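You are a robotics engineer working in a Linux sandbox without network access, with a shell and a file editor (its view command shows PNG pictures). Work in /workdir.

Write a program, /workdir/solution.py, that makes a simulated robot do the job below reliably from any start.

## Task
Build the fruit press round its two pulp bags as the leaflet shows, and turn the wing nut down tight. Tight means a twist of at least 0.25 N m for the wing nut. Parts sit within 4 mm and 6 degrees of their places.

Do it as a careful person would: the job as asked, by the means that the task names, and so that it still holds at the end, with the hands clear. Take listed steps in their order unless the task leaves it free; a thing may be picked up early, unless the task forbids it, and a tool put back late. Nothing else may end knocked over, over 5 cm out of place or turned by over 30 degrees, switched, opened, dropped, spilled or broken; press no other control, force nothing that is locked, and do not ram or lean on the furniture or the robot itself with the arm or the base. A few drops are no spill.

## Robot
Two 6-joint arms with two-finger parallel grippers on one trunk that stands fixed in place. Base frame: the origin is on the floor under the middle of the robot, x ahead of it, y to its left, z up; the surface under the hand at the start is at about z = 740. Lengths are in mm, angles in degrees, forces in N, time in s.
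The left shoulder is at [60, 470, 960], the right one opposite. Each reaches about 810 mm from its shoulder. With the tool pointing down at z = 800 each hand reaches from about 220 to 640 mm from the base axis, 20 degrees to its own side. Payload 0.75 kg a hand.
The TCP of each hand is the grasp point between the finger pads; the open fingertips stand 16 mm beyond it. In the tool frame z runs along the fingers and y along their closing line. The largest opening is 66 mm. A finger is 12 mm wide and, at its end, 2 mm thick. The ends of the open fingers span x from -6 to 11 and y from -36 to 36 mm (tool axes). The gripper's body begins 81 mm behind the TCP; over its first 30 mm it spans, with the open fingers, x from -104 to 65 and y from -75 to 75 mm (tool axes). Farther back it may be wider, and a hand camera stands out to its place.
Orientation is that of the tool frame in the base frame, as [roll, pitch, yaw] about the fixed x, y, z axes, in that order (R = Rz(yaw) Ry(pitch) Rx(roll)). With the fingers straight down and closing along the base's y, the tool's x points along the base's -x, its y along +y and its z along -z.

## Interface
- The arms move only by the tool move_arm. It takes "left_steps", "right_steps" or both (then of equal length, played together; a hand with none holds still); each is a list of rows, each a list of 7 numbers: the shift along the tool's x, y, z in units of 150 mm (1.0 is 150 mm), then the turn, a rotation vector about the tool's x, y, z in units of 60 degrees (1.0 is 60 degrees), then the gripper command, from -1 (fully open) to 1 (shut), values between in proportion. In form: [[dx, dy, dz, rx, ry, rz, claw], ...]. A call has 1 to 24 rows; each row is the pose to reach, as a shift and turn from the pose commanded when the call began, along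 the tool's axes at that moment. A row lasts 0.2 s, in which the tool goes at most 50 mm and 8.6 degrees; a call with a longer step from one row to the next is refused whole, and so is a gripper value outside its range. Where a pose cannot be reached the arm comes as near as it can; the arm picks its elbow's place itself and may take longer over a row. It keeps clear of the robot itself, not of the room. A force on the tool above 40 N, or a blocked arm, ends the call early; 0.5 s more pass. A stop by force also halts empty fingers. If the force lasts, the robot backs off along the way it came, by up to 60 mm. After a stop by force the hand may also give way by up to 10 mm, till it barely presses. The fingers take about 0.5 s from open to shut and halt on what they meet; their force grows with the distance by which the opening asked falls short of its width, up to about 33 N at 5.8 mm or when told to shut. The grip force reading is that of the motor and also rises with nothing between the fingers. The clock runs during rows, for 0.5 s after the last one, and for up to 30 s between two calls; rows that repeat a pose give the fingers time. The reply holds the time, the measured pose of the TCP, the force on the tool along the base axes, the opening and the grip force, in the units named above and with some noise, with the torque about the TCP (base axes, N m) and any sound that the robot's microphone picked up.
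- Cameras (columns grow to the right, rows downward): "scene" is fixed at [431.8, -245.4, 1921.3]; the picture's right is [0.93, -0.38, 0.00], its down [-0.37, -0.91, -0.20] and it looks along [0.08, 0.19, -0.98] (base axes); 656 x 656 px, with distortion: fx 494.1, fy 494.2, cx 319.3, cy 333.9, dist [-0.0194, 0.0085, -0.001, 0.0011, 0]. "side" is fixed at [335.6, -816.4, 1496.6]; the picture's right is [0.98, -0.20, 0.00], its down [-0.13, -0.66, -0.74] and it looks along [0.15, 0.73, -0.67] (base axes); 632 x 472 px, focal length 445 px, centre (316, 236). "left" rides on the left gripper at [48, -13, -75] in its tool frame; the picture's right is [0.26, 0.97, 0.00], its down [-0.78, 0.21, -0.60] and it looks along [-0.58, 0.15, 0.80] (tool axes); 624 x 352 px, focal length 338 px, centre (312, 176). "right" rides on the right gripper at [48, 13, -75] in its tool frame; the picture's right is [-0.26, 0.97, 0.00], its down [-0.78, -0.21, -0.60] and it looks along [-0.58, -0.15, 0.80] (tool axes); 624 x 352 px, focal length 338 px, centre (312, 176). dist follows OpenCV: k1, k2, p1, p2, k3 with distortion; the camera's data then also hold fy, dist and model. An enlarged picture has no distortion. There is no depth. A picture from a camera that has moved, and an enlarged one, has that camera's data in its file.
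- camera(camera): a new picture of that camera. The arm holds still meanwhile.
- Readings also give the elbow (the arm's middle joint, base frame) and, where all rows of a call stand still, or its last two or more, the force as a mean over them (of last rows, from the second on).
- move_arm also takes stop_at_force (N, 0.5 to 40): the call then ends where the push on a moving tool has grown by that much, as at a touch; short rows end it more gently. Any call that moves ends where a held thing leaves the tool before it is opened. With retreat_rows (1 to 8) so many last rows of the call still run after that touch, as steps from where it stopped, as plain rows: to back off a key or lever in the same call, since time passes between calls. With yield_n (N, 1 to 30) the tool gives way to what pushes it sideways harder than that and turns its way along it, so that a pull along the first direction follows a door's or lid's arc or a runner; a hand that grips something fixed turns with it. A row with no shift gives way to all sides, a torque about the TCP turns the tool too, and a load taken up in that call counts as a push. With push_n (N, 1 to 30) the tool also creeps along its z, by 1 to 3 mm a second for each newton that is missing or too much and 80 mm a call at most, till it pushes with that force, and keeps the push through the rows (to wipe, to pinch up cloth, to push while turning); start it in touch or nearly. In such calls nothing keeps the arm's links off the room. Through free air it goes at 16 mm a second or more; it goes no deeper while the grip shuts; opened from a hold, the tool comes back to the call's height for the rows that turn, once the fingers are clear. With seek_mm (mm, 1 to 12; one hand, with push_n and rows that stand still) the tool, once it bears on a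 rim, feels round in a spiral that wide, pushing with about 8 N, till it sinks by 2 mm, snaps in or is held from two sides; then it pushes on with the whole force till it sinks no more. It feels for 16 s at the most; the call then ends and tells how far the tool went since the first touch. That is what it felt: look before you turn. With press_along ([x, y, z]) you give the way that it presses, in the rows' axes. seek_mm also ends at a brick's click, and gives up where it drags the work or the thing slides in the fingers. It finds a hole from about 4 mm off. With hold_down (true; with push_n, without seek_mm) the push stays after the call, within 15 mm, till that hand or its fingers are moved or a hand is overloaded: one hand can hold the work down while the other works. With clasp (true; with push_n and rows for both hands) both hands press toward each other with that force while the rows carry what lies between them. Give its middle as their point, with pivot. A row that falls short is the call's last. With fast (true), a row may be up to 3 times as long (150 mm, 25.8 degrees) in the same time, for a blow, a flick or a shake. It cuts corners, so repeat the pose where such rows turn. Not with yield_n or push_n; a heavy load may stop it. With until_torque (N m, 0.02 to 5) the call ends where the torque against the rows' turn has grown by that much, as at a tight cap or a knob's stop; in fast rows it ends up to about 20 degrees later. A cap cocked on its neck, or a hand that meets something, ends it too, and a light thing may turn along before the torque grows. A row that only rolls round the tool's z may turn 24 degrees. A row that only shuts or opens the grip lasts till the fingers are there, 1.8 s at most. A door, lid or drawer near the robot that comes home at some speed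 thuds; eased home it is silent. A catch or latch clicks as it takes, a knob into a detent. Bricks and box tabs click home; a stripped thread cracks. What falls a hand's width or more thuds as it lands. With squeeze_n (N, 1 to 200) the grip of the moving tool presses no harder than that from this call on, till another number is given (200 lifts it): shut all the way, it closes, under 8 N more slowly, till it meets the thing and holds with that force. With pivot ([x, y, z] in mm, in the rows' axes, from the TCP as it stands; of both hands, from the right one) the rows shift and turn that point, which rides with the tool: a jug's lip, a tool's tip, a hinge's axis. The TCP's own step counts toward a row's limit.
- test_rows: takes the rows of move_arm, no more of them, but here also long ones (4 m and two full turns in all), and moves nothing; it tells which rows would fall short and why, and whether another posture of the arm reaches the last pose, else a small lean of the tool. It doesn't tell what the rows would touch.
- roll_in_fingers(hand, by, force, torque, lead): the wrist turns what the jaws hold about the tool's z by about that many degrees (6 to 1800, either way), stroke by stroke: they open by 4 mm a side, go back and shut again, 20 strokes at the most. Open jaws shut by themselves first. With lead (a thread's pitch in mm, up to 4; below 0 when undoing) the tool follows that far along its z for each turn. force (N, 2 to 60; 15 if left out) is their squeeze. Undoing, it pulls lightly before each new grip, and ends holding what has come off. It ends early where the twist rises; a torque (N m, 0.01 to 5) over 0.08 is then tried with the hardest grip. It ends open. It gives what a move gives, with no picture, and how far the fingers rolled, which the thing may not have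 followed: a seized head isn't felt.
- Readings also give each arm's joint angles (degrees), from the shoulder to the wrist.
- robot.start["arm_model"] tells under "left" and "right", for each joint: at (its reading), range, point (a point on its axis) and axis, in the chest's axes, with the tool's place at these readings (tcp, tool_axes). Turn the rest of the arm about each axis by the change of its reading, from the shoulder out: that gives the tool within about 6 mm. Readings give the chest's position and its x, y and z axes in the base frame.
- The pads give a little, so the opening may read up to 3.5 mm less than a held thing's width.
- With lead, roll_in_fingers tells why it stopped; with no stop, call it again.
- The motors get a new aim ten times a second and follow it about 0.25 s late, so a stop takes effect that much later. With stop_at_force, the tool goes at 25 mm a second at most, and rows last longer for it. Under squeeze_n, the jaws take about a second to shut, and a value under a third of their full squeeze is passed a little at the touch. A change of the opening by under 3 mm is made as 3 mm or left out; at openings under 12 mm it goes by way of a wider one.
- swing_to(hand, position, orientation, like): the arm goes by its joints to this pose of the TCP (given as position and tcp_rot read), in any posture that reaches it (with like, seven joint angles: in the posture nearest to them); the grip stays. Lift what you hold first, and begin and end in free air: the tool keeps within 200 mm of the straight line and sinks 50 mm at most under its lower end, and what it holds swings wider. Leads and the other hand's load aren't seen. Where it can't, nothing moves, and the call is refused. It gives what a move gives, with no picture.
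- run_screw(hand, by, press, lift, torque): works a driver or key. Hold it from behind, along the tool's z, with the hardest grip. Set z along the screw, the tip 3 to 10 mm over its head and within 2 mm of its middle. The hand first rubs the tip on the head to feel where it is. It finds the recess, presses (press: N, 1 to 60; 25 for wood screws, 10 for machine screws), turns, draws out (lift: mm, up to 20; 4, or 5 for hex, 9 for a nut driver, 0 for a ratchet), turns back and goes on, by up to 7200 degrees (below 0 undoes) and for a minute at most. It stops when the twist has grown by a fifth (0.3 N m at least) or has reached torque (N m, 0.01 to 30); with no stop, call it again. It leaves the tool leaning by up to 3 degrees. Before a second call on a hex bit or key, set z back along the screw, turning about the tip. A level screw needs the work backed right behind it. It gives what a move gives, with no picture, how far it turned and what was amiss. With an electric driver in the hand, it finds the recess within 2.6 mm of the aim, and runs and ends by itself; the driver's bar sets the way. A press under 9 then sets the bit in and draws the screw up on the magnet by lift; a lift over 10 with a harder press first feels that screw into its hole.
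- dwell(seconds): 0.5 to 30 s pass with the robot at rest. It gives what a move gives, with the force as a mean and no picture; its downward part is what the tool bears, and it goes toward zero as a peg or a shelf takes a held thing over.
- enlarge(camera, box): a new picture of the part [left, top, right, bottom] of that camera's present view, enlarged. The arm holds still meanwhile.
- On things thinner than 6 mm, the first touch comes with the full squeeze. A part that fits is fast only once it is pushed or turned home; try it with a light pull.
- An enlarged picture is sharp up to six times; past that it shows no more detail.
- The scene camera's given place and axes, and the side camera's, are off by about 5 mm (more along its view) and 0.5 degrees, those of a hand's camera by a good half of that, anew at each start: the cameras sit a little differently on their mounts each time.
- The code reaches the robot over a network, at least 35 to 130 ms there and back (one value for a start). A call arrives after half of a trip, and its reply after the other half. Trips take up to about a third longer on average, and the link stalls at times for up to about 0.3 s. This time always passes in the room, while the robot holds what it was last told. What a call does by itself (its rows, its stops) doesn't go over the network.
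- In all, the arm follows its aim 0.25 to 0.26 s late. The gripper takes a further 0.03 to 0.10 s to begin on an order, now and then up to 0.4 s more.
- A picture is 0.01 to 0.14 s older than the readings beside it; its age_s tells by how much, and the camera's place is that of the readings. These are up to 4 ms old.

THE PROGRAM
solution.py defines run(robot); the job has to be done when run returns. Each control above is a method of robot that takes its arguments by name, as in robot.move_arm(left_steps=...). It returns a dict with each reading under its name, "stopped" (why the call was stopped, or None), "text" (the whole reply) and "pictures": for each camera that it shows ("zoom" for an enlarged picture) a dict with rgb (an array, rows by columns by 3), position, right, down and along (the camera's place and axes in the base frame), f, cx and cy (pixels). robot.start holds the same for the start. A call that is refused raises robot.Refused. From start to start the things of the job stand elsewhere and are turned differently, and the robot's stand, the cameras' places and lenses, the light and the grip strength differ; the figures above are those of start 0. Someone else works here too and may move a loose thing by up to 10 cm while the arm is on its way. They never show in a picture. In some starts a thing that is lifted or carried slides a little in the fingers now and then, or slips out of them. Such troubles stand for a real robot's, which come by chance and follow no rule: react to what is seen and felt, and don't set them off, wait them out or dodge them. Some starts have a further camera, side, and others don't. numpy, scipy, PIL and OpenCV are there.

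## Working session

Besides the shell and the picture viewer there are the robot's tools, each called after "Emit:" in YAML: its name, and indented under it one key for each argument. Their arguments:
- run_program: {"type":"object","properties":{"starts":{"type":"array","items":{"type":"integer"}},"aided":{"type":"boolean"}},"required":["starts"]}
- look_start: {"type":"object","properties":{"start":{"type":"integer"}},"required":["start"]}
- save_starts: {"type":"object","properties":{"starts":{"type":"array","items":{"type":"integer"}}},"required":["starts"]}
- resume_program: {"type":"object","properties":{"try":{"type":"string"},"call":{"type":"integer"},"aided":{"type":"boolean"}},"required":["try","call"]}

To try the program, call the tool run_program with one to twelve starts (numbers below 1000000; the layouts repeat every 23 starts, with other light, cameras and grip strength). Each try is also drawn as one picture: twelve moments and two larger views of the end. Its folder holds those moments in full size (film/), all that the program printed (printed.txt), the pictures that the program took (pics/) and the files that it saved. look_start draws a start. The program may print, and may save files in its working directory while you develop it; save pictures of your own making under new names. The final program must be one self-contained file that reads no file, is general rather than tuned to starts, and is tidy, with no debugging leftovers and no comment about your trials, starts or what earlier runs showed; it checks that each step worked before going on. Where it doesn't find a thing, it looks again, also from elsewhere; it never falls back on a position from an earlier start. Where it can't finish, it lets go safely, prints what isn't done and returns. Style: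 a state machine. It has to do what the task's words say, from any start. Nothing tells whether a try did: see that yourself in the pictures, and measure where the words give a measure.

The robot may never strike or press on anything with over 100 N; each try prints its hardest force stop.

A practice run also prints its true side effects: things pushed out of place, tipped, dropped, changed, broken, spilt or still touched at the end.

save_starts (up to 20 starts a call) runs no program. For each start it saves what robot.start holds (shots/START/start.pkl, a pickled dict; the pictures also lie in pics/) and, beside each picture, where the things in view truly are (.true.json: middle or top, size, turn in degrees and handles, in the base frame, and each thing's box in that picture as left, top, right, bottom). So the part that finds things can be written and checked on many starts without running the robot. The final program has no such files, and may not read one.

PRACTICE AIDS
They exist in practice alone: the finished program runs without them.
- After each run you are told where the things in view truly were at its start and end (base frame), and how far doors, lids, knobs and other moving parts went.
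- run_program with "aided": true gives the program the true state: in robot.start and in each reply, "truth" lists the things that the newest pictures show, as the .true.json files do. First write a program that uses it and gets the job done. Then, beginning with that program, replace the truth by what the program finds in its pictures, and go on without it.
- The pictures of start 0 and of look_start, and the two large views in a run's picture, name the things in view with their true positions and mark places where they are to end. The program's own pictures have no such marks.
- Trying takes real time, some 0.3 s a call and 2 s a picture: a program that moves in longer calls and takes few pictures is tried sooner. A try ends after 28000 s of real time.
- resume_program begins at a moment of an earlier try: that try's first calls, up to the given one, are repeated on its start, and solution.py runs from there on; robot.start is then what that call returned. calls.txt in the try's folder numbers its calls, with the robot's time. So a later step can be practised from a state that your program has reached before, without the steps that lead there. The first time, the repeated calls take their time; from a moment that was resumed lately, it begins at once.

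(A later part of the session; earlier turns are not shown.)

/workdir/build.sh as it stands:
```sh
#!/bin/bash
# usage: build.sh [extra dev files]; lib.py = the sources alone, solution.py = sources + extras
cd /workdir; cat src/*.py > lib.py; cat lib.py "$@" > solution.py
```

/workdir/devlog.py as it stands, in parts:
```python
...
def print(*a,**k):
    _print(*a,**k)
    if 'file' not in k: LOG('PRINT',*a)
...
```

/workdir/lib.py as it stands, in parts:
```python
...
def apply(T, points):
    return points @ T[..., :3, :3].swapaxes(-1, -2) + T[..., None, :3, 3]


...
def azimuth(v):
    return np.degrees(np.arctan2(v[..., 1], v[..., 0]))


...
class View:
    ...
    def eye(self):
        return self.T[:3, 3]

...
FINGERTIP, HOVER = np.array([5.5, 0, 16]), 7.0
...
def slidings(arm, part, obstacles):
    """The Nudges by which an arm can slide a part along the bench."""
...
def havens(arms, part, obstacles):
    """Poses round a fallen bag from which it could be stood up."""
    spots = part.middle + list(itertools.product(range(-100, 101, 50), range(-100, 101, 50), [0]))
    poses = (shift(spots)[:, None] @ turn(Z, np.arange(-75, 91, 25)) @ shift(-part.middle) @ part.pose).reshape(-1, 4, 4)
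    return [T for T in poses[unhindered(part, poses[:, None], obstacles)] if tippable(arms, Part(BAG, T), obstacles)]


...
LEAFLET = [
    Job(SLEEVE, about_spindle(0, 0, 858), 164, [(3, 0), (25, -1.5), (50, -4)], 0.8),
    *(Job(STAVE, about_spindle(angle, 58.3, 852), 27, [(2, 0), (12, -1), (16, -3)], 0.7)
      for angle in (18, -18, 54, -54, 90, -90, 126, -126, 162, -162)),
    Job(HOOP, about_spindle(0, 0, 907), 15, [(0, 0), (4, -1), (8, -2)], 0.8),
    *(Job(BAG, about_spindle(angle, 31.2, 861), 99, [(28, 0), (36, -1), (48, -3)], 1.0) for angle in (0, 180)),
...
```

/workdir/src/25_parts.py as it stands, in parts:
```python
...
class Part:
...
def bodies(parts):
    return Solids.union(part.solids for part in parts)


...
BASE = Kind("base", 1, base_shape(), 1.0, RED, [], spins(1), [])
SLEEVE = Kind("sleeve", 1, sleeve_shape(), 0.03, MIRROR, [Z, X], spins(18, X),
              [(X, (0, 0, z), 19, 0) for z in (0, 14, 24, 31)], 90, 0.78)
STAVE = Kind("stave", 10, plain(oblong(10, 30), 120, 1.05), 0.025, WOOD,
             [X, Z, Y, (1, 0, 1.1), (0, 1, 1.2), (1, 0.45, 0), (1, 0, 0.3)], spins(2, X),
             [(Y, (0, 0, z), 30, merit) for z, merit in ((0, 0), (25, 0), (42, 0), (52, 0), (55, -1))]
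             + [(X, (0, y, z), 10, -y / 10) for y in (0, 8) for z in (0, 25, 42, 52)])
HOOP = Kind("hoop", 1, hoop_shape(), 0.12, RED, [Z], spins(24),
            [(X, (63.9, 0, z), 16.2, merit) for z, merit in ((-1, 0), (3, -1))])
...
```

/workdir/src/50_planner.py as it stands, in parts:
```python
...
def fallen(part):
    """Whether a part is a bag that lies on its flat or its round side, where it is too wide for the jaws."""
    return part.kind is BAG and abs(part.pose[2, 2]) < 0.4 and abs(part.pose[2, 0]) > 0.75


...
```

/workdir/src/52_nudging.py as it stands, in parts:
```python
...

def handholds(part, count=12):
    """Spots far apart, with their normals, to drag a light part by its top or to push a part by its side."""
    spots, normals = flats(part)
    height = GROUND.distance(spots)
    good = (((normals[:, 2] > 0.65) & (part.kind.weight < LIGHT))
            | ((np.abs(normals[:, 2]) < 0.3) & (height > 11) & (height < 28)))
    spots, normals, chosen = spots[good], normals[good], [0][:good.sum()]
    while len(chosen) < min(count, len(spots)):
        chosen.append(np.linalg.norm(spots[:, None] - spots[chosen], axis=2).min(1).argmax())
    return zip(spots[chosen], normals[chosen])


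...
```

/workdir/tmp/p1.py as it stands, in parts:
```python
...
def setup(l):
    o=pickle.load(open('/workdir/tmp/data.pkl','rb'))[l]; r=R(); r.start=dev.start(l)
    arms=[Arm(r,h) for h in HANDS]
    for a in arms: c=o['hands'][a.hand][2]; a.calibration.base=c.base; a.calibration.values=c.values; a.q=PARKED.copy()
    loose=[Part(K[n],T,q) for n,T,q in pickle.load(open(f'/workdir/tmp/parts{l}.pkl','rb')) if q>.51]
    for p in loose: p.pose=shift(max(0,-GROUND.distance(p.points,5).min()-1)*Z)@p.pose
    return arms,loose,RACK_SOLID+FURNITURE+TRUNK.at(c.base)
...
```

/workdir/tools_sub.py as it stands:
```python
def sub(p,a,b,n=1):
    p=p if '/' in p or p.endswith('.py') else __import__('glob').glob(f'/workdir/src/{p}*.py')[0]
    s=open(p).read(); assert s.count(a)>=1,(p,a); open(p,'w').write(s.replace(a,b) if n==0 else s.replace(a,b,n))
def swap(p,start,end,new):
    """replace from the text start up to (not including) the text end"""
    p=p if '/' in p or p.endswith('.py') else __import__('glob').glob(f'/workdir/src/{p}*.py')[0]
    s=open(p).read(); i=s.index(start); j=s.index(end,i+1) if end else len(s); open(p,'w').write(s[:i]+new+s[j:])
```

```bash
cd /workdir; cat devlog.py; cat tmp/m_exp.py; cat devstarts.py | cut -c1-200 | head -20
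```

```text
# ======================================================================== development only
import pickle, time, os, traceback, sys
np.set_printoptions(precision=1, suppress=True, linewidth=250)
class D: move={}; cap=1e9; log=None; pics=0; time=0; calls=0; servo=[]; n=0; fits=[]; robot=None; states={}; real={}
def LOG(*a):
    if D.log is None: D.log=open('log.txt','w',buffering=1)
    print(f'{D.time:.0f}s c{D.calls} u{time.process_time():.0f}',*a,file=D.log)
class Spy:
    def __init__(s,r): s.r=r; s.start=r.start; s.Refused=r.Refused
    def __getattr__(s,name):
        f=getattr(s.r,name)
        def g(**k):
            if D.time>D.cap: raise Enough()
            t0=time.time()
            try: r=f(**k)
            except s.Refused as e: LOG('REFUSED',name,e); raise
            if name=='swing_to': LOG('  swing_to',np.round(k['like']),r[k['hand']+'_joint angles'])
            D.calls+=1; D.real[name]=D.real.get(name,0)+time.time()-t0; D.time=r.get('time',D.time); D.reply=r
            if name in('camera','enlarge'):
                D.pics+=1
                for p in r['pictures'].values(): p['index']=D.pics
            else: D.move=r
            if r.get('stopped'): LOG('STOPPED',name,r['stopped'],[(r.get(h+'_moment'),r.get(h+'_contact_force')) for h in HANDS])
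            return r
        return g
def wrap(owner,name,after=None,before=None):
    f=owner[name] if isinstance(owner,dict) else getattr(owner,name)
    def g(*a,**k):
        b=before(*a,**k) if before else None
        r=f(*a,**k)
        try:
            if after: after(r,b,*a,**k)
        except Exception: LOG('LOGGING',traceback.format_exc()[-300:])
        return r
    if isinstance(owner,dict): owner[name]=g
    else: setattr(owner,name,g)
_of=View.of.__func__
def _of2(cls,picture,*a,**k):
    v=_of(cls,picture,*a,**k); v.index=picture.get('index'); return v
View.of=classmethod(_of2)
def tile(view,part,guess,cover,size=300):
    d=np.linalg.norm(part.middle-view.eye); radius=np.linalg.norm(part.kind.corners,axis=1).max()+18
    k=max(size/(2*radius*view.focal/d),size/view.size[0]); c=np.clip(view.project(part.middle),np.minimum(size/2/k,view.size/2),np.maximum(view.size-size/2/k,view.size/2))
    M=np.array([[k,0,size/2-k*c[0]],[0,k,size/2-k*c[1]]])
    im=cv2.warpAffine((255*(np.clip(view.image[...,::-1]-12,0,255)/255)**.75).astype(np.uint8),M,(size,size))
    e=part.kind.edges.at(part.pose); L=D.cell.built[0].edges
    for e,col,cv in ((e,(0,255,0),cover+part.kind.core.at(part.pose)),(L,(255,128,0),cover.grown(-1)+part.solids)):
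        e=e[view.shown(e,cv)]
        for a,b in zip(view.project(e.points-.4*e.halves),view.project(e.points+.4*e.halves)):
            cv2.line(im,tuple(((M@[*a,1])*16).astype(int).tolist()),tuple(((M@[*b,1])*16).astype(int).tolist()),col,1,cv2.LINE_AA,4)
    cv2.putText(im,f'{D.n}/{getattr(view,"index","")} q{part.quality:.2f}',(3,14),0,.45,(255,255,255),1)
    return im
def _measured(r,b,cell,part,views,frame,sigmas,wide,cover,others=()):
    D.cell=cell; D.n+=1; who=sys._getframe(2).f_code.co_name
    LOG(f'  fit{D.n} {who} {part.kind.name} q{r.quality:.2f} views',[getattr(v,'index',None) for v in views],'d',twist(inv(frame)@r.pose@inv(part.pose)@frame),'at',r.middle)
    os.makedirs('fits',exist_ok=True)
    if views: cv2.imwrite(f'fits/{D.n:03d}.jpg',np.hstack([tile(v,r,part,cover) for v in views]),[1,88])
    D.fits.append(dict(n=D.n,who=who,kind=part.kind.name,guess=part.pose,pose=r.pose,q=r.quality,frame=frame,sigmas=sigmas,wide=wide,cover=(cover.planes.astype(np.float32),cover.corners.astype(np.float32)) if who!='close_in' else None,built=[(p.kind.name,p.pose) for p in cell.built],
        views=[dict(index=getattr(v,'index',None),T=v.T,doubt=v.doubt,q=getattr(v,'q',None),opening=getattr(v,'opening',None),cover=(v.cover.planes.astype(np.float32),v.cover.corners.astype(np.float32))) for v in views],arms=[(a.q,a.opening,a.tool) for a in cell.arms]))
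wrap(Cell,'measure',_measured)
_refine=locate_camera
def _located(r,T0,view,*a):
    LOG(f'    cam {getattr(view,"index","top")}',*((f'q{r.quality:.2f} n{r.count}',r.d[:3],r.d[3:].round(2).tolist()) if r else ['none']))
wrap(globals(),'locate_camera',_located)
def _zoomed(r,T0,cell,*a):
    if np.abs(T0-cell.press).max()>1e-6: LOG('    PRESS MOVED to',twist(cell.press)[[0,1,5]])
wrap(Cell,'press_zoom',_zoomed,lambda cell,*a:cell.press.copy())
_solve=Fit.solve
def _solve2(f,*a,**k):
    r=_solve(f,*a,**k)
    if f.edges is BASE.edges: LOG(f'    pan q{f.quality:.2f} n{f.count}',f.d[[0,1,5]])
    return r
Fit.solve=_solve2
def _glided(r,q0,arm,*tools,**k):
    want=arm.joints(tools[-1],arm.q); aim=joints_near(arm.hand,arm.q,arm.aim)
    D.servo.append(dict(hand=arm.hand,q0=q0,want=want,aim=aim,q=arm.q,weight=arm.slack.weight,kind=arm.load and arm.load.kind.name,free=k.get('free',True),legs=len(tools),time=D.time,state=arm.slack.state.copy(),force=D.move[arm.hand+'_contact_force'],op='glide'))
    foot=PAD if not arm.load else apply(arm.load.pose,arm.load.kind.corners)[np.argsort(apply(arm.held.pose,arm.load.kind.corners)[:,2])[:len(arm.load.kind.corners)//2]].mean(0)
    LOG(f'  glide {arm.hand[0]}{"" if k.get("free",True) else "*"} {np.linalg.norm(arm.tool[:3,3]-arm.calibration.tool(q0)[:3,3]):.0f}mm miss',arm.miss(tools[-1],foot),'F',np.round(D.move[arm.hand+'_contact_force']),*(['M',D.move[arm.hand+'_moment']] if 'until_torque' in k else []),f'open {arm.opening}')
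wrap(Arm,'glide',_glided,lambda arm,*a,**k:arm.q.copy())
def _swung(r,q0,arm,*stops):
    q=stops[-1]
    D.servo.append(dict(hand=arm.hand,q0=q0,want=q,aim=joints_near(arm.hand,arm.q,arm.aim),q=arm.q,weight=arm.slack.weight,kind=arm.load and arm.load.kind.name,free=True,time=D.time,op='swing'))
    LOG(f'  swing {arm.hand[0]}',q.round().astype(int),len(stops),'err',arm.q-q)
wrap(Arm,'swing',_swung,lambda arm,*a:arm.q.copy())
wrap(Arm,'set_jaws',lambda r,b,arm,o,*a,**k:LOG(f'  jaws {arm.hand[0]} {o:.0f} -> {arm.opening} force',D.move.get(arm.hand+'_finger_force')))
def _surveyed(r,b,cell,*a):
    LOG('survey',' '.join(f'{p.kind.name[:3]}{p.middle.round().astype(int).tolist()}q{p.quality*100:.0f}'.replace(', ',',') for p in cell.loose))
    for a in cell.arms: LOG('cal',a.hand,a.calibration.values[6:12],a.calibration.values[16:])
wrap(Cell,'survey',_surveyed)
def _finder(r,b,f,top,views,parts):
    D.finder=f
wrap(Finder,'__init__',_finder)
def _top(r,b,cell,*a):
    f=D.finder; im=(255*(np.clip(f.top.image[...,::-1]-12,0,255)/255)**.8).astype(np.uint8)
    for p in f.parts:
        e=p.kind.edges.at(p.pose); e=e[f.top.shown(e,p.kind.core.at(p.pose))]
        cv2.polylines(im,f.top.project(e.points[:,None]+e.halves[:,None]*[[.5],[-.5]]).round().astype(np.int32),False,(0,255,0),1)
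    cv2.imwrite(f'survey{D.pics}.jpg',cv2.rotate(im,cv2.ROTATE_90_COUNTERCLOCKWISE))
    pickle.dump(dict(scene=cell.scene,pics=D.pics,built=[(p.kind.name,p.pose) for p in cell.built],loose=[(p.kind.name,p.pose,p.quality) for p in cell.loose],views=[dict(index=v.index,T=v.T,doubt=v.doubt,cover=(v.cover.planes,v.cover.corners)) for v in f.views[1:]]),open(f'survey{D.pics}.pkl','wb')); D.finder=None
wrap(Cell,'survey',_top)
wrap(globals(),'look_at_nut',lambda r,b,cell,t:LOG(f'NUT asked {t:.0f} went {r:.0f} z {cell.built[-1].middle[2]:.2f} yaw {azimuth(cell.built[-1].pose[:,0]):.0f} gap {thread_left(cell):.2f}'))
wrap(globals(),'plan_twisting',lambda r,b,*a:LOG('TWIST',r[0].hand,'dir',r[1][:3,2],'x',r[1][:3,0],'q',r[2].q[0].round(),'angle',r[3]))
wrap(globals(),'plan_cranking',lambda r,b,*a:LOG('CRANK',r[0].hand,r[1],r[2].round()))
wrap(globals(),'twist_nut',lambda r,b,*a:LOG('TWISTED hand %.0f nut %.0f resisted %s'%r))
def _seated(r,T0,arm,T):
    who=sys._getframe(2).f_code.co_name
    if who=='examine': LOG('  EXAMINED moved',twist(shift(-PAD)@arm.load.pose@inv(T0)@shift(PAD)),'pad',apply(inv(arm.load.pose),PAD[None])[0])
wrap(globals(),'seat',_seated,lambda arm,T:arm.load.pose.copy())
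def _examined(r,b,cell,arm):
    D.n+=1; os.makedirs('fits',exist_ok=True); cv2.imwrite(f'fits/{D.n:03d}.jpg',np.hstack([tile(v,arm.held,arm.held,Solids()) for v in D.lv[-4:]]),[1,88]); LOG(f'  fit{D.n} examine')
D.lv=[]
wrap(globals(),'load_views',lambda r,b,*a:setattr(D,'lv',D.lv[-2:]+r))
wrap(globals(),'examine',_examined)
wrap(globals(),'standing_out',lambda r,b,*a:LOG('  STANDING OUT',azimuth(np.array(r[:3])).round()))
wrap(globals(),'inspect',lambda r,b,cell,part:LOG('  MISFIT',r.kind.name,np.round(misfit(r,part.pose),2).tolist(),twist(shift(-part.middle)@r.pose@pose(part.pose[:3,:3].T))))
class Enough(BaseException): pass
def describe(p):
    if isinstance(p,tuple): return 'pass '+describe(p[1])
    if isinstance(p,Nudge): return f'nudge {"TIP " if p.opening else ""}{p.part.kind.name}{p.part.middle.round()} {p.arm.hand} tip{apply(p.tool,FINGERTIP[None])[0].round()} dir{p.tool[:3,2].round(2).tolist()} stroke{p.shifts[-1].round()} to{p.outcome[:3,3].round()} score {p.score:.1f}'
    if isinstance(p,Taking): return f'take {p.part.kind.name}{p.part.middle.round()} {p.arm.hand} w{p.width:.0f} pad{apply(p.grasp,PAD[None])[0].round()} dir{p.tool[:3,2].round(2).tolist()} q{p.q.round()} way{p.way.shifts[1].round()} then {p.taker and p.taker.hand} score {p.score:.1f} skew {np.linalg.norm(twist(inv(p.grasp)@p.approach)[3:]):.0f}'
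    if isinstance(p,Putting): return f'put {p.goal[:3,3].round()} drop {p.drop} q{p.way_in.q[0].round()} in{p.way_in.shifts.round().tolist()} back{p.way_back.shifts[1].round()} score {p.score:.1f}'
    return str(p)
def snapshot(b):
    c=b.cell; P=lambda ps:[(p.kind.name,p.pose,p.quality) for p in ps]
    return dict(calls=D.calls,left=len(b.jobs),loose=P(c.loose),built=P(c.built),scene=c.scene,close_up=c.close_up,whole={k:(v[:,:,:0] if k=='rgb' else v) for k,v in c.robot.start['pictures']['scene'].items()},
        arms=[dict(aim=a.aim,q=a.q,claw=a.claw,opening=a.opening,width=a.width,cal=dict(a.calibration.__dict__),slack={k:np.copy(v) for k,v in a.slack.__dict__.items() if k!='hand'},load=a.load and P([a.load])[0]) for a in c.arms])
for _s in State:
    if _s is not State.END:
        def _before(b,_s=_s):
            D.cell=b.cell; LOG(_s.name,b.jobs and b.job.kind.name,describe(b.plan) if _s.name in('PICK','HAND_OVER','PUT','NUDGE','ADJUST') else '')
            if b.cell.scene is not None: D.states[D.calls,_s.name]=snapshot(b)
        def _state(b,f=getattr(Builder,_s.name.lower()),before=_before):
            try: before(b)
            except Exception: LOG('LOGGING',traceback.format_exc()[-300:])
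            try: return f(b)
            except Trouble as e:
                if 'sent' in str(e) or 'reach' in str(e): LOG('  q',[a.q.round() for a in b.cell.arms],[f.name for f in traceback.extract_tb(e.__traceback__)])
                raise
            except Exception: LOG(traceback.format_exc()); raise
        setattr(Builder,_s.name.lower(),_state)
_print=print
def print(*a,**k):
    _print(*a,**k)
    if 'file' not in k: LOG('PRINT',*a)
def main(builder): builder.run()
def resume_from(robot): return None
def run(robot):
    try:
        spy=Spy(robot); src=resume_from(robot)
        if src:
            folder,call=src[:2]; folder='/workdir/runs/'+folder; D.time=robot.start.get('time',0)
            spy.start=pickle.load(open(folder+'/start.pkl' if os.path.exists(folder+'/start.pkl') else '/workdir/shots/%s/start.pkl'%folder.split('start')[1],'rb'))
        pickle.dump({k:v for k,v in spy.start.items() if k!='truth'},open('start.pkl','wb'))
        b=Builder(spy)
        if src:
            S=pickle.load(open(folder+'/states.pkl','rb')); key=[k for k in S if k[0]==call][-1]; restore(b,S[key]); b.jobs=b.jobs[len(b.jobs)-S[key]['left']:]; D.calls=call; D.state=State[key[1]]; b.jobs and b.rate_grasps()
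        main(b)
    except Enough: _print('cut off'); LOG('cut off')
    except Exception: LOG(traceback.format_exc()); _print(traceback.format_exc()[-600:])
    finally:
        pickle.dump(dict(servo=D.servo,fits=D.fits),open('data.pkl','wb')); pickle.dump(D.states,open('states.pkl','wb'))
        _print(f'time {D.time:.0f} calls {D.calls} pics {D.pics} cpu {time.process_time():.0f}'); LOG({k:round(v) for k,v in D.real.items()})
KIND={k.name:k for k in KINDS+(BASE,)}
def restore(b,s):
    c=b.cell; P=lambda ps:[Part(KIND[n],np.array(T),q) for n,T,q in ps]
    c.loose,c.built,c.scene=P(s['loose']),P(s['built']),s['scene']; c.close_up=s['close_up']; c.stands=RACK_SOLID+FURNITURE+TRUNK.at(s['arms'][0]['cal']['base'])
    for a,t in zip(c.arms,s['arms']):
        a.aim,a.q,a.claw,a.opening,a.width=t['aim'],t['q'],t['claw'],t['opening'],t['width']; a.calibration.__dict__.update(t['cal']); a.slack.__dict__.update(t['slack']); a.slack.weight=float(a.slack.weight)
        a.load=t['load'] and P([t['load']])[0]
def main(b):
    try: s=which(b.cell.robot)
    except Exception: s=None
    LOG('start',s); L=LEAFLET; D.cap=1500
    b.jobs={25:L[-1:],29:L[12:],30:L[12:],39:L[12:]}.get(s,L[:])
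    if s in (25,29,30,39):
        tighten=b.tighten
        def stepped():
            glide=Arm.glide
            def g(arm,*tools,**k):
                if 'until_torque' not in k: return glide(arm,*tools,**k)
                c=b.cell.built[-1].middle; T0=arm.tool
                for a in [0,0.01,*np.arange(1.5,28,1.5)]:
                    glide(arm,shift(c)@turn(Z,-a)@shift(-c)@T0,free=False)
                    F=np.array(D.move[arm.hand+'_contact_force']); M=np.array(D.move[arm.hand+'_moment']); R=arm.calibration.base[:3,:3]
                    LOG(f'STEP {a:.1f} hand {-twist(arm.tool@inv(T0))[5]:.1f} Mz {M[2]:.2f} about nut {M[2]+np.cross(arm.tool[:3,3]-c,R@F)[2]/1000:.2f} F',F)
            Arm.glide=g
            try: twist_nut(b.cell,40)
            finally: Arm.glide=glide
        def t():
            if s==25 and not b.twists: stepped()
            st=tighten()
            if st is State.FINISH and s in (25,29): stepped(); stepped()
            return st
        b.tighten=t
    b.run()
STARTS={(334,113,1005,269,-104,1074):0,(322,147,1035,310,-171,1106):1,(282,62,1065,349,-229,1070):2,(330,126,1037,275,-89,1081):3,(338,99,1043,268,-104,1066):4,(344,78,1033,296,-193,1132):5,(345,69,10
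def which(robot):
    p=np.array(robot.start['left_position']+robot.start['right_position']); k=min(STARTS,key=lambda k:np.abs(p-k).sum()); return STARTS[k] if np.abs(p-k).sum()<4 else None
```

```bash
cd /workdir && cat mock.py; cat src/60_cell.py
```

```text
"""Kinematic mock: perfect arms, no pictures. usage: ./py mock.py layouts..."""
import sys, os, pickle, time, traceback, numpy as np, dev
import warnings; warnings.simplefilter('ignore')
def one(l):
    os.makedirs(f'/workdir/tmp/mock{l}',exist_ok=True); os.chdir(f'/workdir/tmp/mock{l}')
    G={'__name__':'sol'}; exec(compile(open('/workdir/lib.py').read()+open('/workdir/devlog.py').read(),'sol.py','exec'),G)
    class S: pass
    s=S(); s.__dict__=G; K={k.name:k for k in s.KINDS}
    o=pickle.load(open('/workdir/tmp/data.pkl','rb'))[l]
    class Robot:
        class Refused(Exception): pass
        def __init__(r):
            r.start=dev.start(l); r.t=0; r.q={h:np.delete(r.start[h+'_joint angles'],2).astype(float) for h in s.HANDS}; r.open={h:66. for h in s.HANDS}; r.b=None; r.gripped={}
        def reply(r):
            d=dict(time=r.t,stopped=None,text='')
            for h in s.HANDS:
                T=s.forward(h,r.q[h]); d.update({h+'_position':T[:3,3],h+'_tcp_rot':s.Rotation.from_matrix(T[:3,:3]).as_euler('xyz',degrees=True),h+'_joint angles':np.insert(r.q[h],2,0),h+'_opening':r.open[h],h+'_contact_force':[0,0,0],h+'_moment':[0,0,0],h+'_finger_force':0})
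            return d
        def swing_to(r,hand,position,orientation,like): r.q[hand]=np.delete(like,2); r.t+=2.5; return r.reply()
        def dwell(r,seconds): r.t+=seconds; return r.reply()
        def move_arm(r,**k):
            for h in s.HANDS:
                if h+'_steps' in k:
                    rows=np.array(k[h+'_steps']); T=s.forward(h,r.q[h]); prev=T; assert len(rows)<=24
                    for row in rows:
                        N=T@s.motion(row[:6]*[150,150,150,60,60,60]); d=s.twist(s.inv(prev)@N); prev=N
                        if np.linalg.norm(d[:3])>50 or np.linalg.norm(d[3:])>8.6: raise r.Refused(f'step {d}')
                        r.q[h]=s.joints_near(h,r.q[h],N)
                    r.open[h]=max(33*(1-rows[-1,6]),r.gripped.get(h,0)); r.t+=.5+.2*len(rows)
            return r.reply()
        def camera(r,camera):
            a=[a for a in r.b.cell.arms if a.hand==camera][0]; T=s.forward(camera,r.q[camera])@a.calibration.given_mount
            return dict(pictures={camera:dict(rgb=np.zeros((352,624,3),np.uint8),position=T[:3,3],right=T[:3,0],down=T[:3,1],along=T[:3,2],f=338,cx=312,cy=176)})
        def enlarge(r,camera,box): return dict(pictures=dict(zoom=dict(rgb=np.zeros((64,64,3),np.uint8),f=338,cx=32,cy=32)))
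    r=Robot(); b=r.b=s.Builder(s.Spy(r)); c=b.cell
    def find_press():
        for a in c.arms: a.swing(s.PARKED); a.calibration.base=o['hands'][a.hand][2].base
        c.scene=o['scene']; c.stands=s.RACK_SOLID+s.FURNITURE+s.TRUNK.at(a.calibration.base)
    def survey(*a):
        for a in c.arms: c.park(a)
        if not c.loose and len(c.built)==1:
            c.loose=[s.Part(K[n],T,q) for n,T,q in pickle.load(open(f'/workdir/tmp/parts{l}.pkl','rb')) if q>.5]
            for p in c.loose: p.pose=s.shift(max(0,-s.GROUND.distance(p.points,5).min()-1)*s.Z)@p.pose
    c.press_zoom=lambda *a:c.zoom(890*s.Z,140); c.find_press,c.survey=find_press,survey; c.measure=lambda part,*a,**k:s.Part(part.kind,part.pose,.8); G['locate_camera']=lambda *a:None
    s.Slack.lag=lambda self,q,ch:0*q; s.Slack.learn=lambda *a:None
    take=G['take']
    def take2(cell,taking,*a):
        r.gripped[taking.arm.hand]=taking.width; return take(cell,taking,*a)
    G['take']=take2
    rec=b.recover; skipped=[]
    look=G['look_at_nut']
    def look2(cell,t):
        n=cell.built[-1]; t=min(t,(n.middle[2]-s.SEAT)*200); n.pose=s.shift(-t/200*s.Z)@n.pose; return look(cell,t)
    G['look_at_nut']=look2
    tw=G['twist_nut']
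    def tw2(cell,*a):
        r.gripped.update(left=0,right=0); sj=s.Arm.set_jaws
        def jaws(a,o): r.gripped[a.hand]=34*(o==0); sj(a,o)
        s.Arm.set_jaws=jaws
        try: return tw(cell,*a)
        finally: s.Arm.set_jaws=sj
    G['twist_nut']=tw2
    def recover():
        if not b.jobs: return s.State.FINISH
        skipped.append(b.job.kind.name); b.setbacks=0
        for a in c.arms: a.hold(None); r.q[a.hand]=s.PARKED.copy(); a.read(r.reply()); a.aim=s.forward(a.hand,a.q)
        c.built.append(s.Part(b.job.kind,b.job.goals[0])); b.jobs.pop(0); return s.State.CHOOSE if b.jobs else s.State.FINISH
    b.recover=recover
    hold=s.Arm.hold
    def hold2(a,load):
        if not load: r.gripped.pop(a.hand,None)
        hold(a,load)
    s.Arm.hold=hold2; out=[]; G['_print']=lambda *a,**k:print(*a,**k) if 'file' in k else out.append(' '.join(map(str,a)))
    t=time.process_time()
    try: b.run()
    except Exception: out.append(traceback.format_exc()[-900:])
    return f'{l}: sim {r.t:.0f}s pics {s.D.pics} calls {s.D.calls} cpu {time.process_time()-t:.0f} | '+' | '.join(out)
if __name__=='__main__':
    from multiprocessing import Pool
    for o in Pool(2).imap(one,list(map(int,sys.argv[1:])) or range(23)): print(o,flush=True)


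# ---------------------------------------------------------------- the bench as the robot knows it

# Where the left camera looks at the bench from, and at what (base frame); the right one mirrors it.
LOOKOUTS = np.array([
    [(400, 170, 1090), (540, 20, 800)], [(500, 270, 1050), (540, 50, 790)], [(300, 120, 1030), (470, 40, 780)],
    [(400, 290, 1050), (370, 100, 755)], [(330, 260, 1050), (400, 420, 755)], [(470, 330, 1050), (610, 450, 755)],
    [(540, 400, 1030), (630, 220, 755)]], float)
UNKNOWN = Solids.box((-300, 400), (-620, 620), (TABLE, 890))
CLEAR_FIT = 0.5


class Cell:
    """The two arms, the scene camera, and the parts that lie loose or are built in, the base first."""

    def __init__(self, robot):
        self.robot, self.arms = robot, [Arm(robot, hand) for hand in HANDS]
        self.loose, self.built, self.stands = [], [Part(BASE, np.eye(4))], RACK_SOLID
        self.scene = self.close_up = None

    @property
    def press(self):
        return self.built[0].pose

    @property
    def cover(self):
        return RACK_SOLID + bodies(self.built)

    def other(self, arm):
        return self.arms[arm is self.arms[0]]

    def obstacles(self, but=None):
        return self.stands + bodies(part for part in self.loose + self.built if part is not but)

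    # Moving

    def go(self, arm, q, extra=Solids()):
        """Swings an arm to the readings q, clear of everything; tells whether there was a way."""
        other = self.other(arm)
        extra = extra + other.solids() + (other.held.solids if other.load else Solids())
        stops = route(arm, q, self.obstacles() + GROUND + extra)
        if stops:
            arm.swing(*stops)
        return stops is not None

    def park(self, arm, extra=Solids()):
        if not arm.parked and not self.go(arm, PARKED, extra):
            raise Trouble(f"the {arm.hand} arm has no way back")

    def travel(self, arm, q, later=(), extra=Solids()):
        """Swings an arm to the readings q; parks the other if it is in the way of this or of later postures."""
        other = self.other(arm)
        if arm.room(np.array([q, *later]), other.solids()).min() < 25 or not self.go(arm, q, extra):
            self.park(other, extra)
            if not self.go(arm, q, extra):
                raise Trouble(f"the {arm.hand} arm finds no way to its work")

    # Looking

    def zoom(self, point, half, cover=Solids()):
        """An enlarged view from the scene camera that reaches half mm to each side of a point."""
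        whole = self.robot.start["pictures"]["scene"]
        local = apply(inv(self.scene), point[None])[0] / [1, 1, whole["f"]]
        half, size = half / local[2], np.array(whole["rgb"].shape[1::-1])
        middle = np.clip(local[:2] / local[2] + (whole["cx"], whole["cy"]), half, size - half)
        picture = self.robot.enlarge(camera="scene", box=[*map(float, middle - half), *map(float, middle + half)])
        view = View.of(picture["pictures"]["zoom"], self.scene, cover)
        view.doubt = spread([0.6, 0.6, 1.5, 0.03, 0.03, 0.1])
        return view

    def find_press(self):
        """Clears the view and sets up the world frame."""
        for arm in self.arms:
            arm.swing(PARKED)
        height, width = self.robot.start["pictures"]["scene"]["rgb"].shape[:2]
        picture = self.robot.enlarge(camera="scene", box=[0, 0, width, height])["pictures"]["zoom"]
        base = find_kit(picture)
        self.scene, self.stands = base @ camera_pose(picture), RACK_SOLID + FURNITURE + TRUNK.at(base)
        for arm in self.arms:
            arm.calibration.base = base

    def overhead(self):
        tiles = [self.zoom(np.array([x, y, MAT]), 205) for y in (-420, -140, 140, 420) for x in (-130, 120)]
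        top = View.overhead(tiles, (-300, 290), (-640, 640))
        before, top.doubt = top.T, spread([12, 12, 8, 0.5, 0.5, 0.6])
        if not locate_camera(top, self.built):
            raise Trouble("the scene camera does not show the press clearly")
        self.scene = top.T @ inv(before) @ self.scene
        return top

    def press_zoom(self, cover):
        """An enlarged view of the press. The first places that view for good; later ones follow the press
        if it has been pushed."""
        view = self.zoom(890 * Z, 140, cover)
        if not self.close_up:
            locate_camera(view, self.built)
            self.close_up = view.T, view.doubt
        view.T, view.doubt = self.close_up[0], np.zeros((6, 6))
        for sigma, coarse in ((1.5, (3, 2)), (18, (16, 10, 6, 3, 2))):
            fit = Fit(BASE.edges, self.press, [view], self.press, spread([sigma, sigma, 0.01, 0.01, 0.01, sigma / 2]),
                      bodies(self.built[1:]), BASE.core).solve(coarse, count=240, keep=2)
            if fit.count < 40 or fit.quality > 0.7:
                break
        if fit.count >= 40 and fit.quality > 0.7 and np.linalg.norm(fit.d) > 0.7:
            push = fit.pose @ inv(self.press)
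            for part in self.built:
                part.pose = push @ part.pose
        view.doubt = self.close_up[1]
        return view

    def look_round(self, arm, lookouts):
        """Views of the bench from near some lookouts; each calibrates the arm further."""
        views, missed = [], []
        near = np.array(list(itertools.product((0, -35, -70), (0, 35, -35), (0, -30))), float)
        for eye, target in lookouts:
            q = viewpoint(arm, eye + near, target, lambda place: -np.linalg.norm(place - eye) / 25, self.obstacles() + UNKNOWN)
            if q is not None and self.go(arm, q, UNKNOWN):
                arm.glide(arm.calibration.tool(q) @ shift(4 * Z))
                views.append(arm.picture())
                missed += [views[-1]] * (not arm.calibrate(views[-1], self.built))
        self.park(arm, UNKNOWN)
        for view in missed:
            arm.calibrate(view, self.built)
        if len(arm.calibration.sightings) < 3:
            raise Trouble(f"the {arm.hand} camera does not show the press clearly")
        return views

    def survey(self, offset, spot=None):
        """Finds the loose parts anew, all over the bench or round a spot; offset shifts the lookouts."""
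        for arm in self.arms:
            self.park(arm)
        if self.close_up:
            self.press_zoom(Solids())
        top = self.overhead()
        if not self.close_up:
            self.press_zoom(Solids())
        lookouts = np.array([apply(arm.calibration.base, (LOOKOUTS + [offset, 0 * offset]) * [1, SIDE[arm.hand], 1])
                             for arm in self.arms])
        wanted = np.ones(lookouts.shape[:2], bool)
        if spot is not None:
            eyes, targets = lookouts[:, :, 0], lookouts[:, :, 1]
            cost = angle_between(targets - eyes, spot - eyes) + np.linalg.norm(spot - eyes, axis=2) / 10
            wanted = cost <= np.sort(cost, None)[3]
        views = [view for arm, some, chosen in zip(self.arms, lookouts, wanted) for view in self.look_round(arm, some[chosen])]
        self.loose = Finder(top, views, self.built).find(self.loose)

    def watch(self, arm, points, cover, keep_off, extra=Solids()):
        """Brings an arm's camera to where it sees most of some points, well clear of keep_off."""
        target, elevations = points.mean(0), np.radians([25, 40, 55, 70])
        ways = (AROUND[:, None] * np.cos(elevations)[:, None] + np.outer(np.sin(elevations), Z)).reshape(-1, 3)

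        def worth(eye):
            return (12 * (1 - cover.hide(points, eye).mean()) - np.linalg.norm(eye - target) / 40
                    - 4 * abs(unit(eye - target)[2] - 0.7))

        q = viewpoint(arm, target + np.vstack([200 * ways, 260 * ways, 330 * ways]), target, worth,
                      self.obstacles() + keep_off + extra, 1.5)
        if q is not None:
            arm.set_jaws(FULL_OPENING)
            if self.go(arm, q, extra):
                arm.glide(arm.calibration.tool(q) @ shift(3 * Z))

    def press_views(self, load=Solids()):
        """Views of the press from all cameras that face it, placed by the fixed things in them."""
        views = [self.press_zoom(Solids.union(arm.solids() for arm in self.arms).grown(2) + load)]
        views[0].cover = Solids.union(arm.solids() for arm in self.arms).grown(2)
        for arm in self.arms:
            camera = arm.tool @ arm.calibration.mount
            if angle_between(camera[:3, 2], 900 * Z - camera[:3, 3]) < 75 and not arm.parked:
                views.append(arm.picture(self.other(arm).solids()))
                arm.calibrate(views[-1], self.built, load)
        return views

    def measure(self, part, views, frame, sigmas, wide, cover, others=()):
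        """The part as the views show it. Beforehand it is known to within sigmas along a frame's axes;
        if it does not show there, it is sought at some other poses and within wide."""
        def fit(start, scatter, coarse, count):
            fit = Fit(part.kind.edges, start, views, frame, spread(scatter), cover, part.kind.core).solve(coarse, count=count)
            return Part(part.kind, fit.pose, fit.quality / part.kind.contrast)

        best = fit(part.pose, sigmas, (4, 3, 2), 240)
        for search in [*((T, sigmas, (4, 3, 2), 240) for T in others), (part.pose, wide, (10, 6, 4, 3, 2), 960)]:
            if best.quality < 0.68:
                seen = fit(*search)
                best = seen if seen.quality > best.quality + (0.09 if best.quality > CLEAR_FIT else 0.03) else best
        return best
```

```bash
cd /workdir && PYTHONPATH=. python - <<'E'
from tools_sub import *
f='src/52_nudging.py'
sub(f,'(np.abs(normals[:, 2]) < 0.3) & (height > 11)','(normals[:, 2] > -0.65) & (normals[:, 2] < 0.3) & (height > 11)')
sub(f,'def handholds(part, count=12)','def handholds(part, count=14)')
E
./build.sh && time ./py tmp/t1.py 9 10 1 4 7 16 19
```

```text
9 bag[ 152 -135 762] ax[ 0.5 0.8 -0 ] up-0.9
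  slide r tip[ 108 -166 767] dir[ 0.4 0.4 -0.8] x-0.0 q[22 52 70 28 29 42] stroke[27 12 0] to [ 178 -121 762] ax[ 0.5 0.9 -0 ] sc 3.4
  slide r tip[ 136 -154 767] dir[ 0.5 0.3 -0.8] x-0.0 q[27 55 62 -2 26 89] stroke[-1 30 0] to [ 182 -100 762] ax[ 0.7 0.7 -0 ] sc 3.2
  slide r tip[ 133 -123 767] dir[ 0.5 0.6 -0.7] x-0.7 q[ 24 57 64 51 23 -69] stroke[29 7 0] to [210 -91 762] ax[ 0.7 0.8 -0 ] sc 1.8 NONE 6s
10 bag[ 31 -494 761] ax[ 0.1 1 -0.1] up-1.0
  slide r tip[ 47 -446 752] dir[ 0.1 -0.6 -0.8] x-0.0 q[ 14  49  78 -40  65 -151] stroke[ 7 -29 -0] to [ 32 -520 761] ax[ 0.2 1 -0.1] sc 3.9
  slide r tip[ -11 -486 764] dir[ 0.9 -0.1 -0.5] x-0.9 q[ -2 33 136  7 -50 -3] stroke[111 46  0] to [ 98 -490 761] ax[ 0.9 0.3 -0.1] sc 1.7
  TIP r tip[ 71 -499 794] dir[ 0.4 0.1 -0.9] x-0.4 q[ -10  35  93 -159 -33 135] stroke[-63 -22 -24] to [ 37 -511 789] ax[0 0 1] sc 2.2 -> take 8 7s
1 bag[ -30 -477 762] ax[ 0.7 -0.7 0.1] up-1.0
  slide r tip[ -68 -447 750] dir[ 0.1 -0.6 -0.8] x-0.0 q[ 23  42  95 -44  60 -142] stroke[ 13 -54 -0] to [ -11 -518 762] ax[ 0.9 -0.4 0.1] sc 3.3
  TIP r tip[ -40 -505 789] dir[ 0.6 -0.3 -0.8] x-0.6 q[ 9 27 119 -95 21 121] stroke[-56 25 -33] to [ -66 -493 782] ax[ 0 -0 1] sc 3.0 -> take 5 3s
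4 bag[ 174 -315 763] ax[-1 -0.2 -0.1] up1.0
  slide r tip[ 127 -335 765] dir[ 0.7 0.5 -0.5] x-0.9 q[ 1 45 101 -48 -38 38] stroke[ 50 -22 -0] to [ 213 -323 763] ax[-0.8 -0.5 -0.1] sc 3.3
  TIP r tip[ 187 -340 791] dir[ 0.5 0.3 -0.8] x-0.6 q[  3  50  72 -133 -34 125] stroke[-53 -34 -31] to [ 162 -356 784] ax[-0 -0 -1] sc 4.5 -> take 7 7s
7 bag[ 174 -351 762] ax[-1 -0.3 -0.1] up1.0
  slide r tip[ 129 -377 763] dir[ 0.5 0.3 -0.8] x-0.0 q[-0 47 82 47 26 30] stroke[ 53 -16 -0] to [ 213 -353 762] ax[-0.8 -0.6 -0.1] sc 2.6
  TIP r tip[ 189 -374 790] dir[ 0.5 0.4 -0.8] x0.6 q[ -3 55 63 48 40 111] stroke[-48 -40 -31] to [ 166 -393 783] ax[-0 -0 -1] sc 4.7 -> take 12 5s
16 bag[ 165 -271 761] ax[0.7 0.7 0.1] up-1.0
  slide r tip[ 115 -293 769] dir[ 0.3 0.5 -0.8] x0.6 q[ 4 50 74 49 42 98] stroke[54 12 0] to [ 217 -255 761] ax[0.6 0.8 0.1] sc 2.1
  TIP r tip[ 197 -280 788] dir[ 0.4 0.5 -0.8] x0.6 q[ 4 63 47 44 48 113] stroke[-40 -48 -32] to [ 179 -302 781] ax[0 0 1] sc 3.2 -> take 5 8s
19 bag[ 168 -341 769] ax[-0.8 -0.6 0.1] up1.0
  slide r tip[ 206 -378 756] dir[ 0.5 0.3 -0.8] x-0.0 q[-2 59 58 37 36 40] stroke[-28 10  0] to [ 144 -327 769] ax[-0.9 -0.5 0.1] sc 3.3
  TIP r tip[ 119 -341 801] dir[ 0.4 0.2 -0.9] x-0.4 q[ 5 43 76 21 41 -32] stroke[-58 -32 -25] to [ 88 -358 796] ax[-0 -0 -1] sc 3.2 -> take 13 5s
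real	0m25.173s
user	0m46.946s
sys	0m0.295s
```

```bash
cd /workdir && cat > tmp/t2.py <<'E'
import sys; sys.path.insert(0,'/workdir/tmp')
from p4 import *
np.set_printoptions(linewidth=200,suppress=True)
l=9
arms,loose,stands=setup(l); built=[Part(BASE,np.eye(4))]+[Part(j.kind,j.goals[0]) for j in LEAFLET[:12]]
loose=[p for p in loose if p.kind not in (STAVE,SLEEVE,HOOP)]
sur=lambda but:stands+bodies(p for p in loose+built if p is not but)
p=[p for p in loose if fallen(p)][0]; ob=sur(p); a=arms[1]
H=havens(arms,p,ob); print('havens',[(T[:2,3].round().tolist(),round(azimuth(T[:3,2]))) for T in H])
ns=list(slidings(a,p,ob))
for spot,n in handholds(p):
    m=[x for x in ns if np.linalg.norm(apply(x.tool,FINGERTIP[None])[0]-spot-7*n)<1]
    print(spot.round(),n.round(1),len(m),[(x.outcome[:2,3].round().astype(int).tolist(),round(azimuth(x.outcome[:3,2])),round(x.score)) for x in m[-4:]])
E
./py tmp/t2.py; grep -n "def segment" -A6 src/*.py; grep -n "self.points\|self.normals\|self.dots" src/25_parts.py
```

```text
havens [([252.0, -235.0], 7)]
[ 123. -114.  774.] [-0.8  0.5 -0.3] 0 []
[ 209. -120.  757.] [ 0.5  0.8 -0. ] 0 []
[ 151. -185.  763.] [-0.5 -0.8  0. ] 7 [([152, -105], 57, 3), ([167, -124], 71, 2), ([159, -82], 65, 1), ([152, -80], 57, 2)]
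[163. -91. 768.] [ 0.5  0.8 -0. ] 0 []
[ 112. -160.  767.] [-0.5 -0.8  0. ] 11 [([196, -103], 54, 1), ([159, -99], 33, 3), ([200, -109], 62, 2), ([181, -79], 23, 0)]
[ 183. -104.  752.] [ 0.5  0.8 -0. ] 0 []
[ 110. -136.  774.] [-0.8  0.5 -0.3] 0 []
[ 131. -173.  755.] [-0.5 -0.8  0. ] 7 [([157, -108], 50, 3), ([173, -119], 67, 2), ([171, -85], 50, 2), ([161, -86], 42, 2)]
[134. -94. 779.] [-0.8  0.5 -0.1] 0 []
[ 195. -111.  763.] [ 0.5  0.8 -0. ] 0 []
[143. -89. 766.] [-0.7  0.5 -0.5] 0 []
[ 120. -126.  767.] [-0.7  0.5 -0.5] 0 []
[173. -97. 761.] [ 0.5  0.8 -0. ] 0 []
[138. -99. 765.] [-0.7  0.5 -0.5] 0 []
src/10_geometry.py:293:def segment(radius, cut, count=14):
src/10_geometry.py-294-    """The outline of a disc beyond a straight cut, about its own middle, with the round side toward x."""
src/10_geometry.py-295-    end = np.degrees(np.arccos(cut / radius))
src/10_geometry.py-296-    return radius * heading(np.linspace(-end, end, count))[:, :2] - [(radius + cut) / 2, 0]
21:        self.points, self.normals = skin(pieces, 240)
24:        self.dots = np.vstack([self.outline, self.points[::2]])
```

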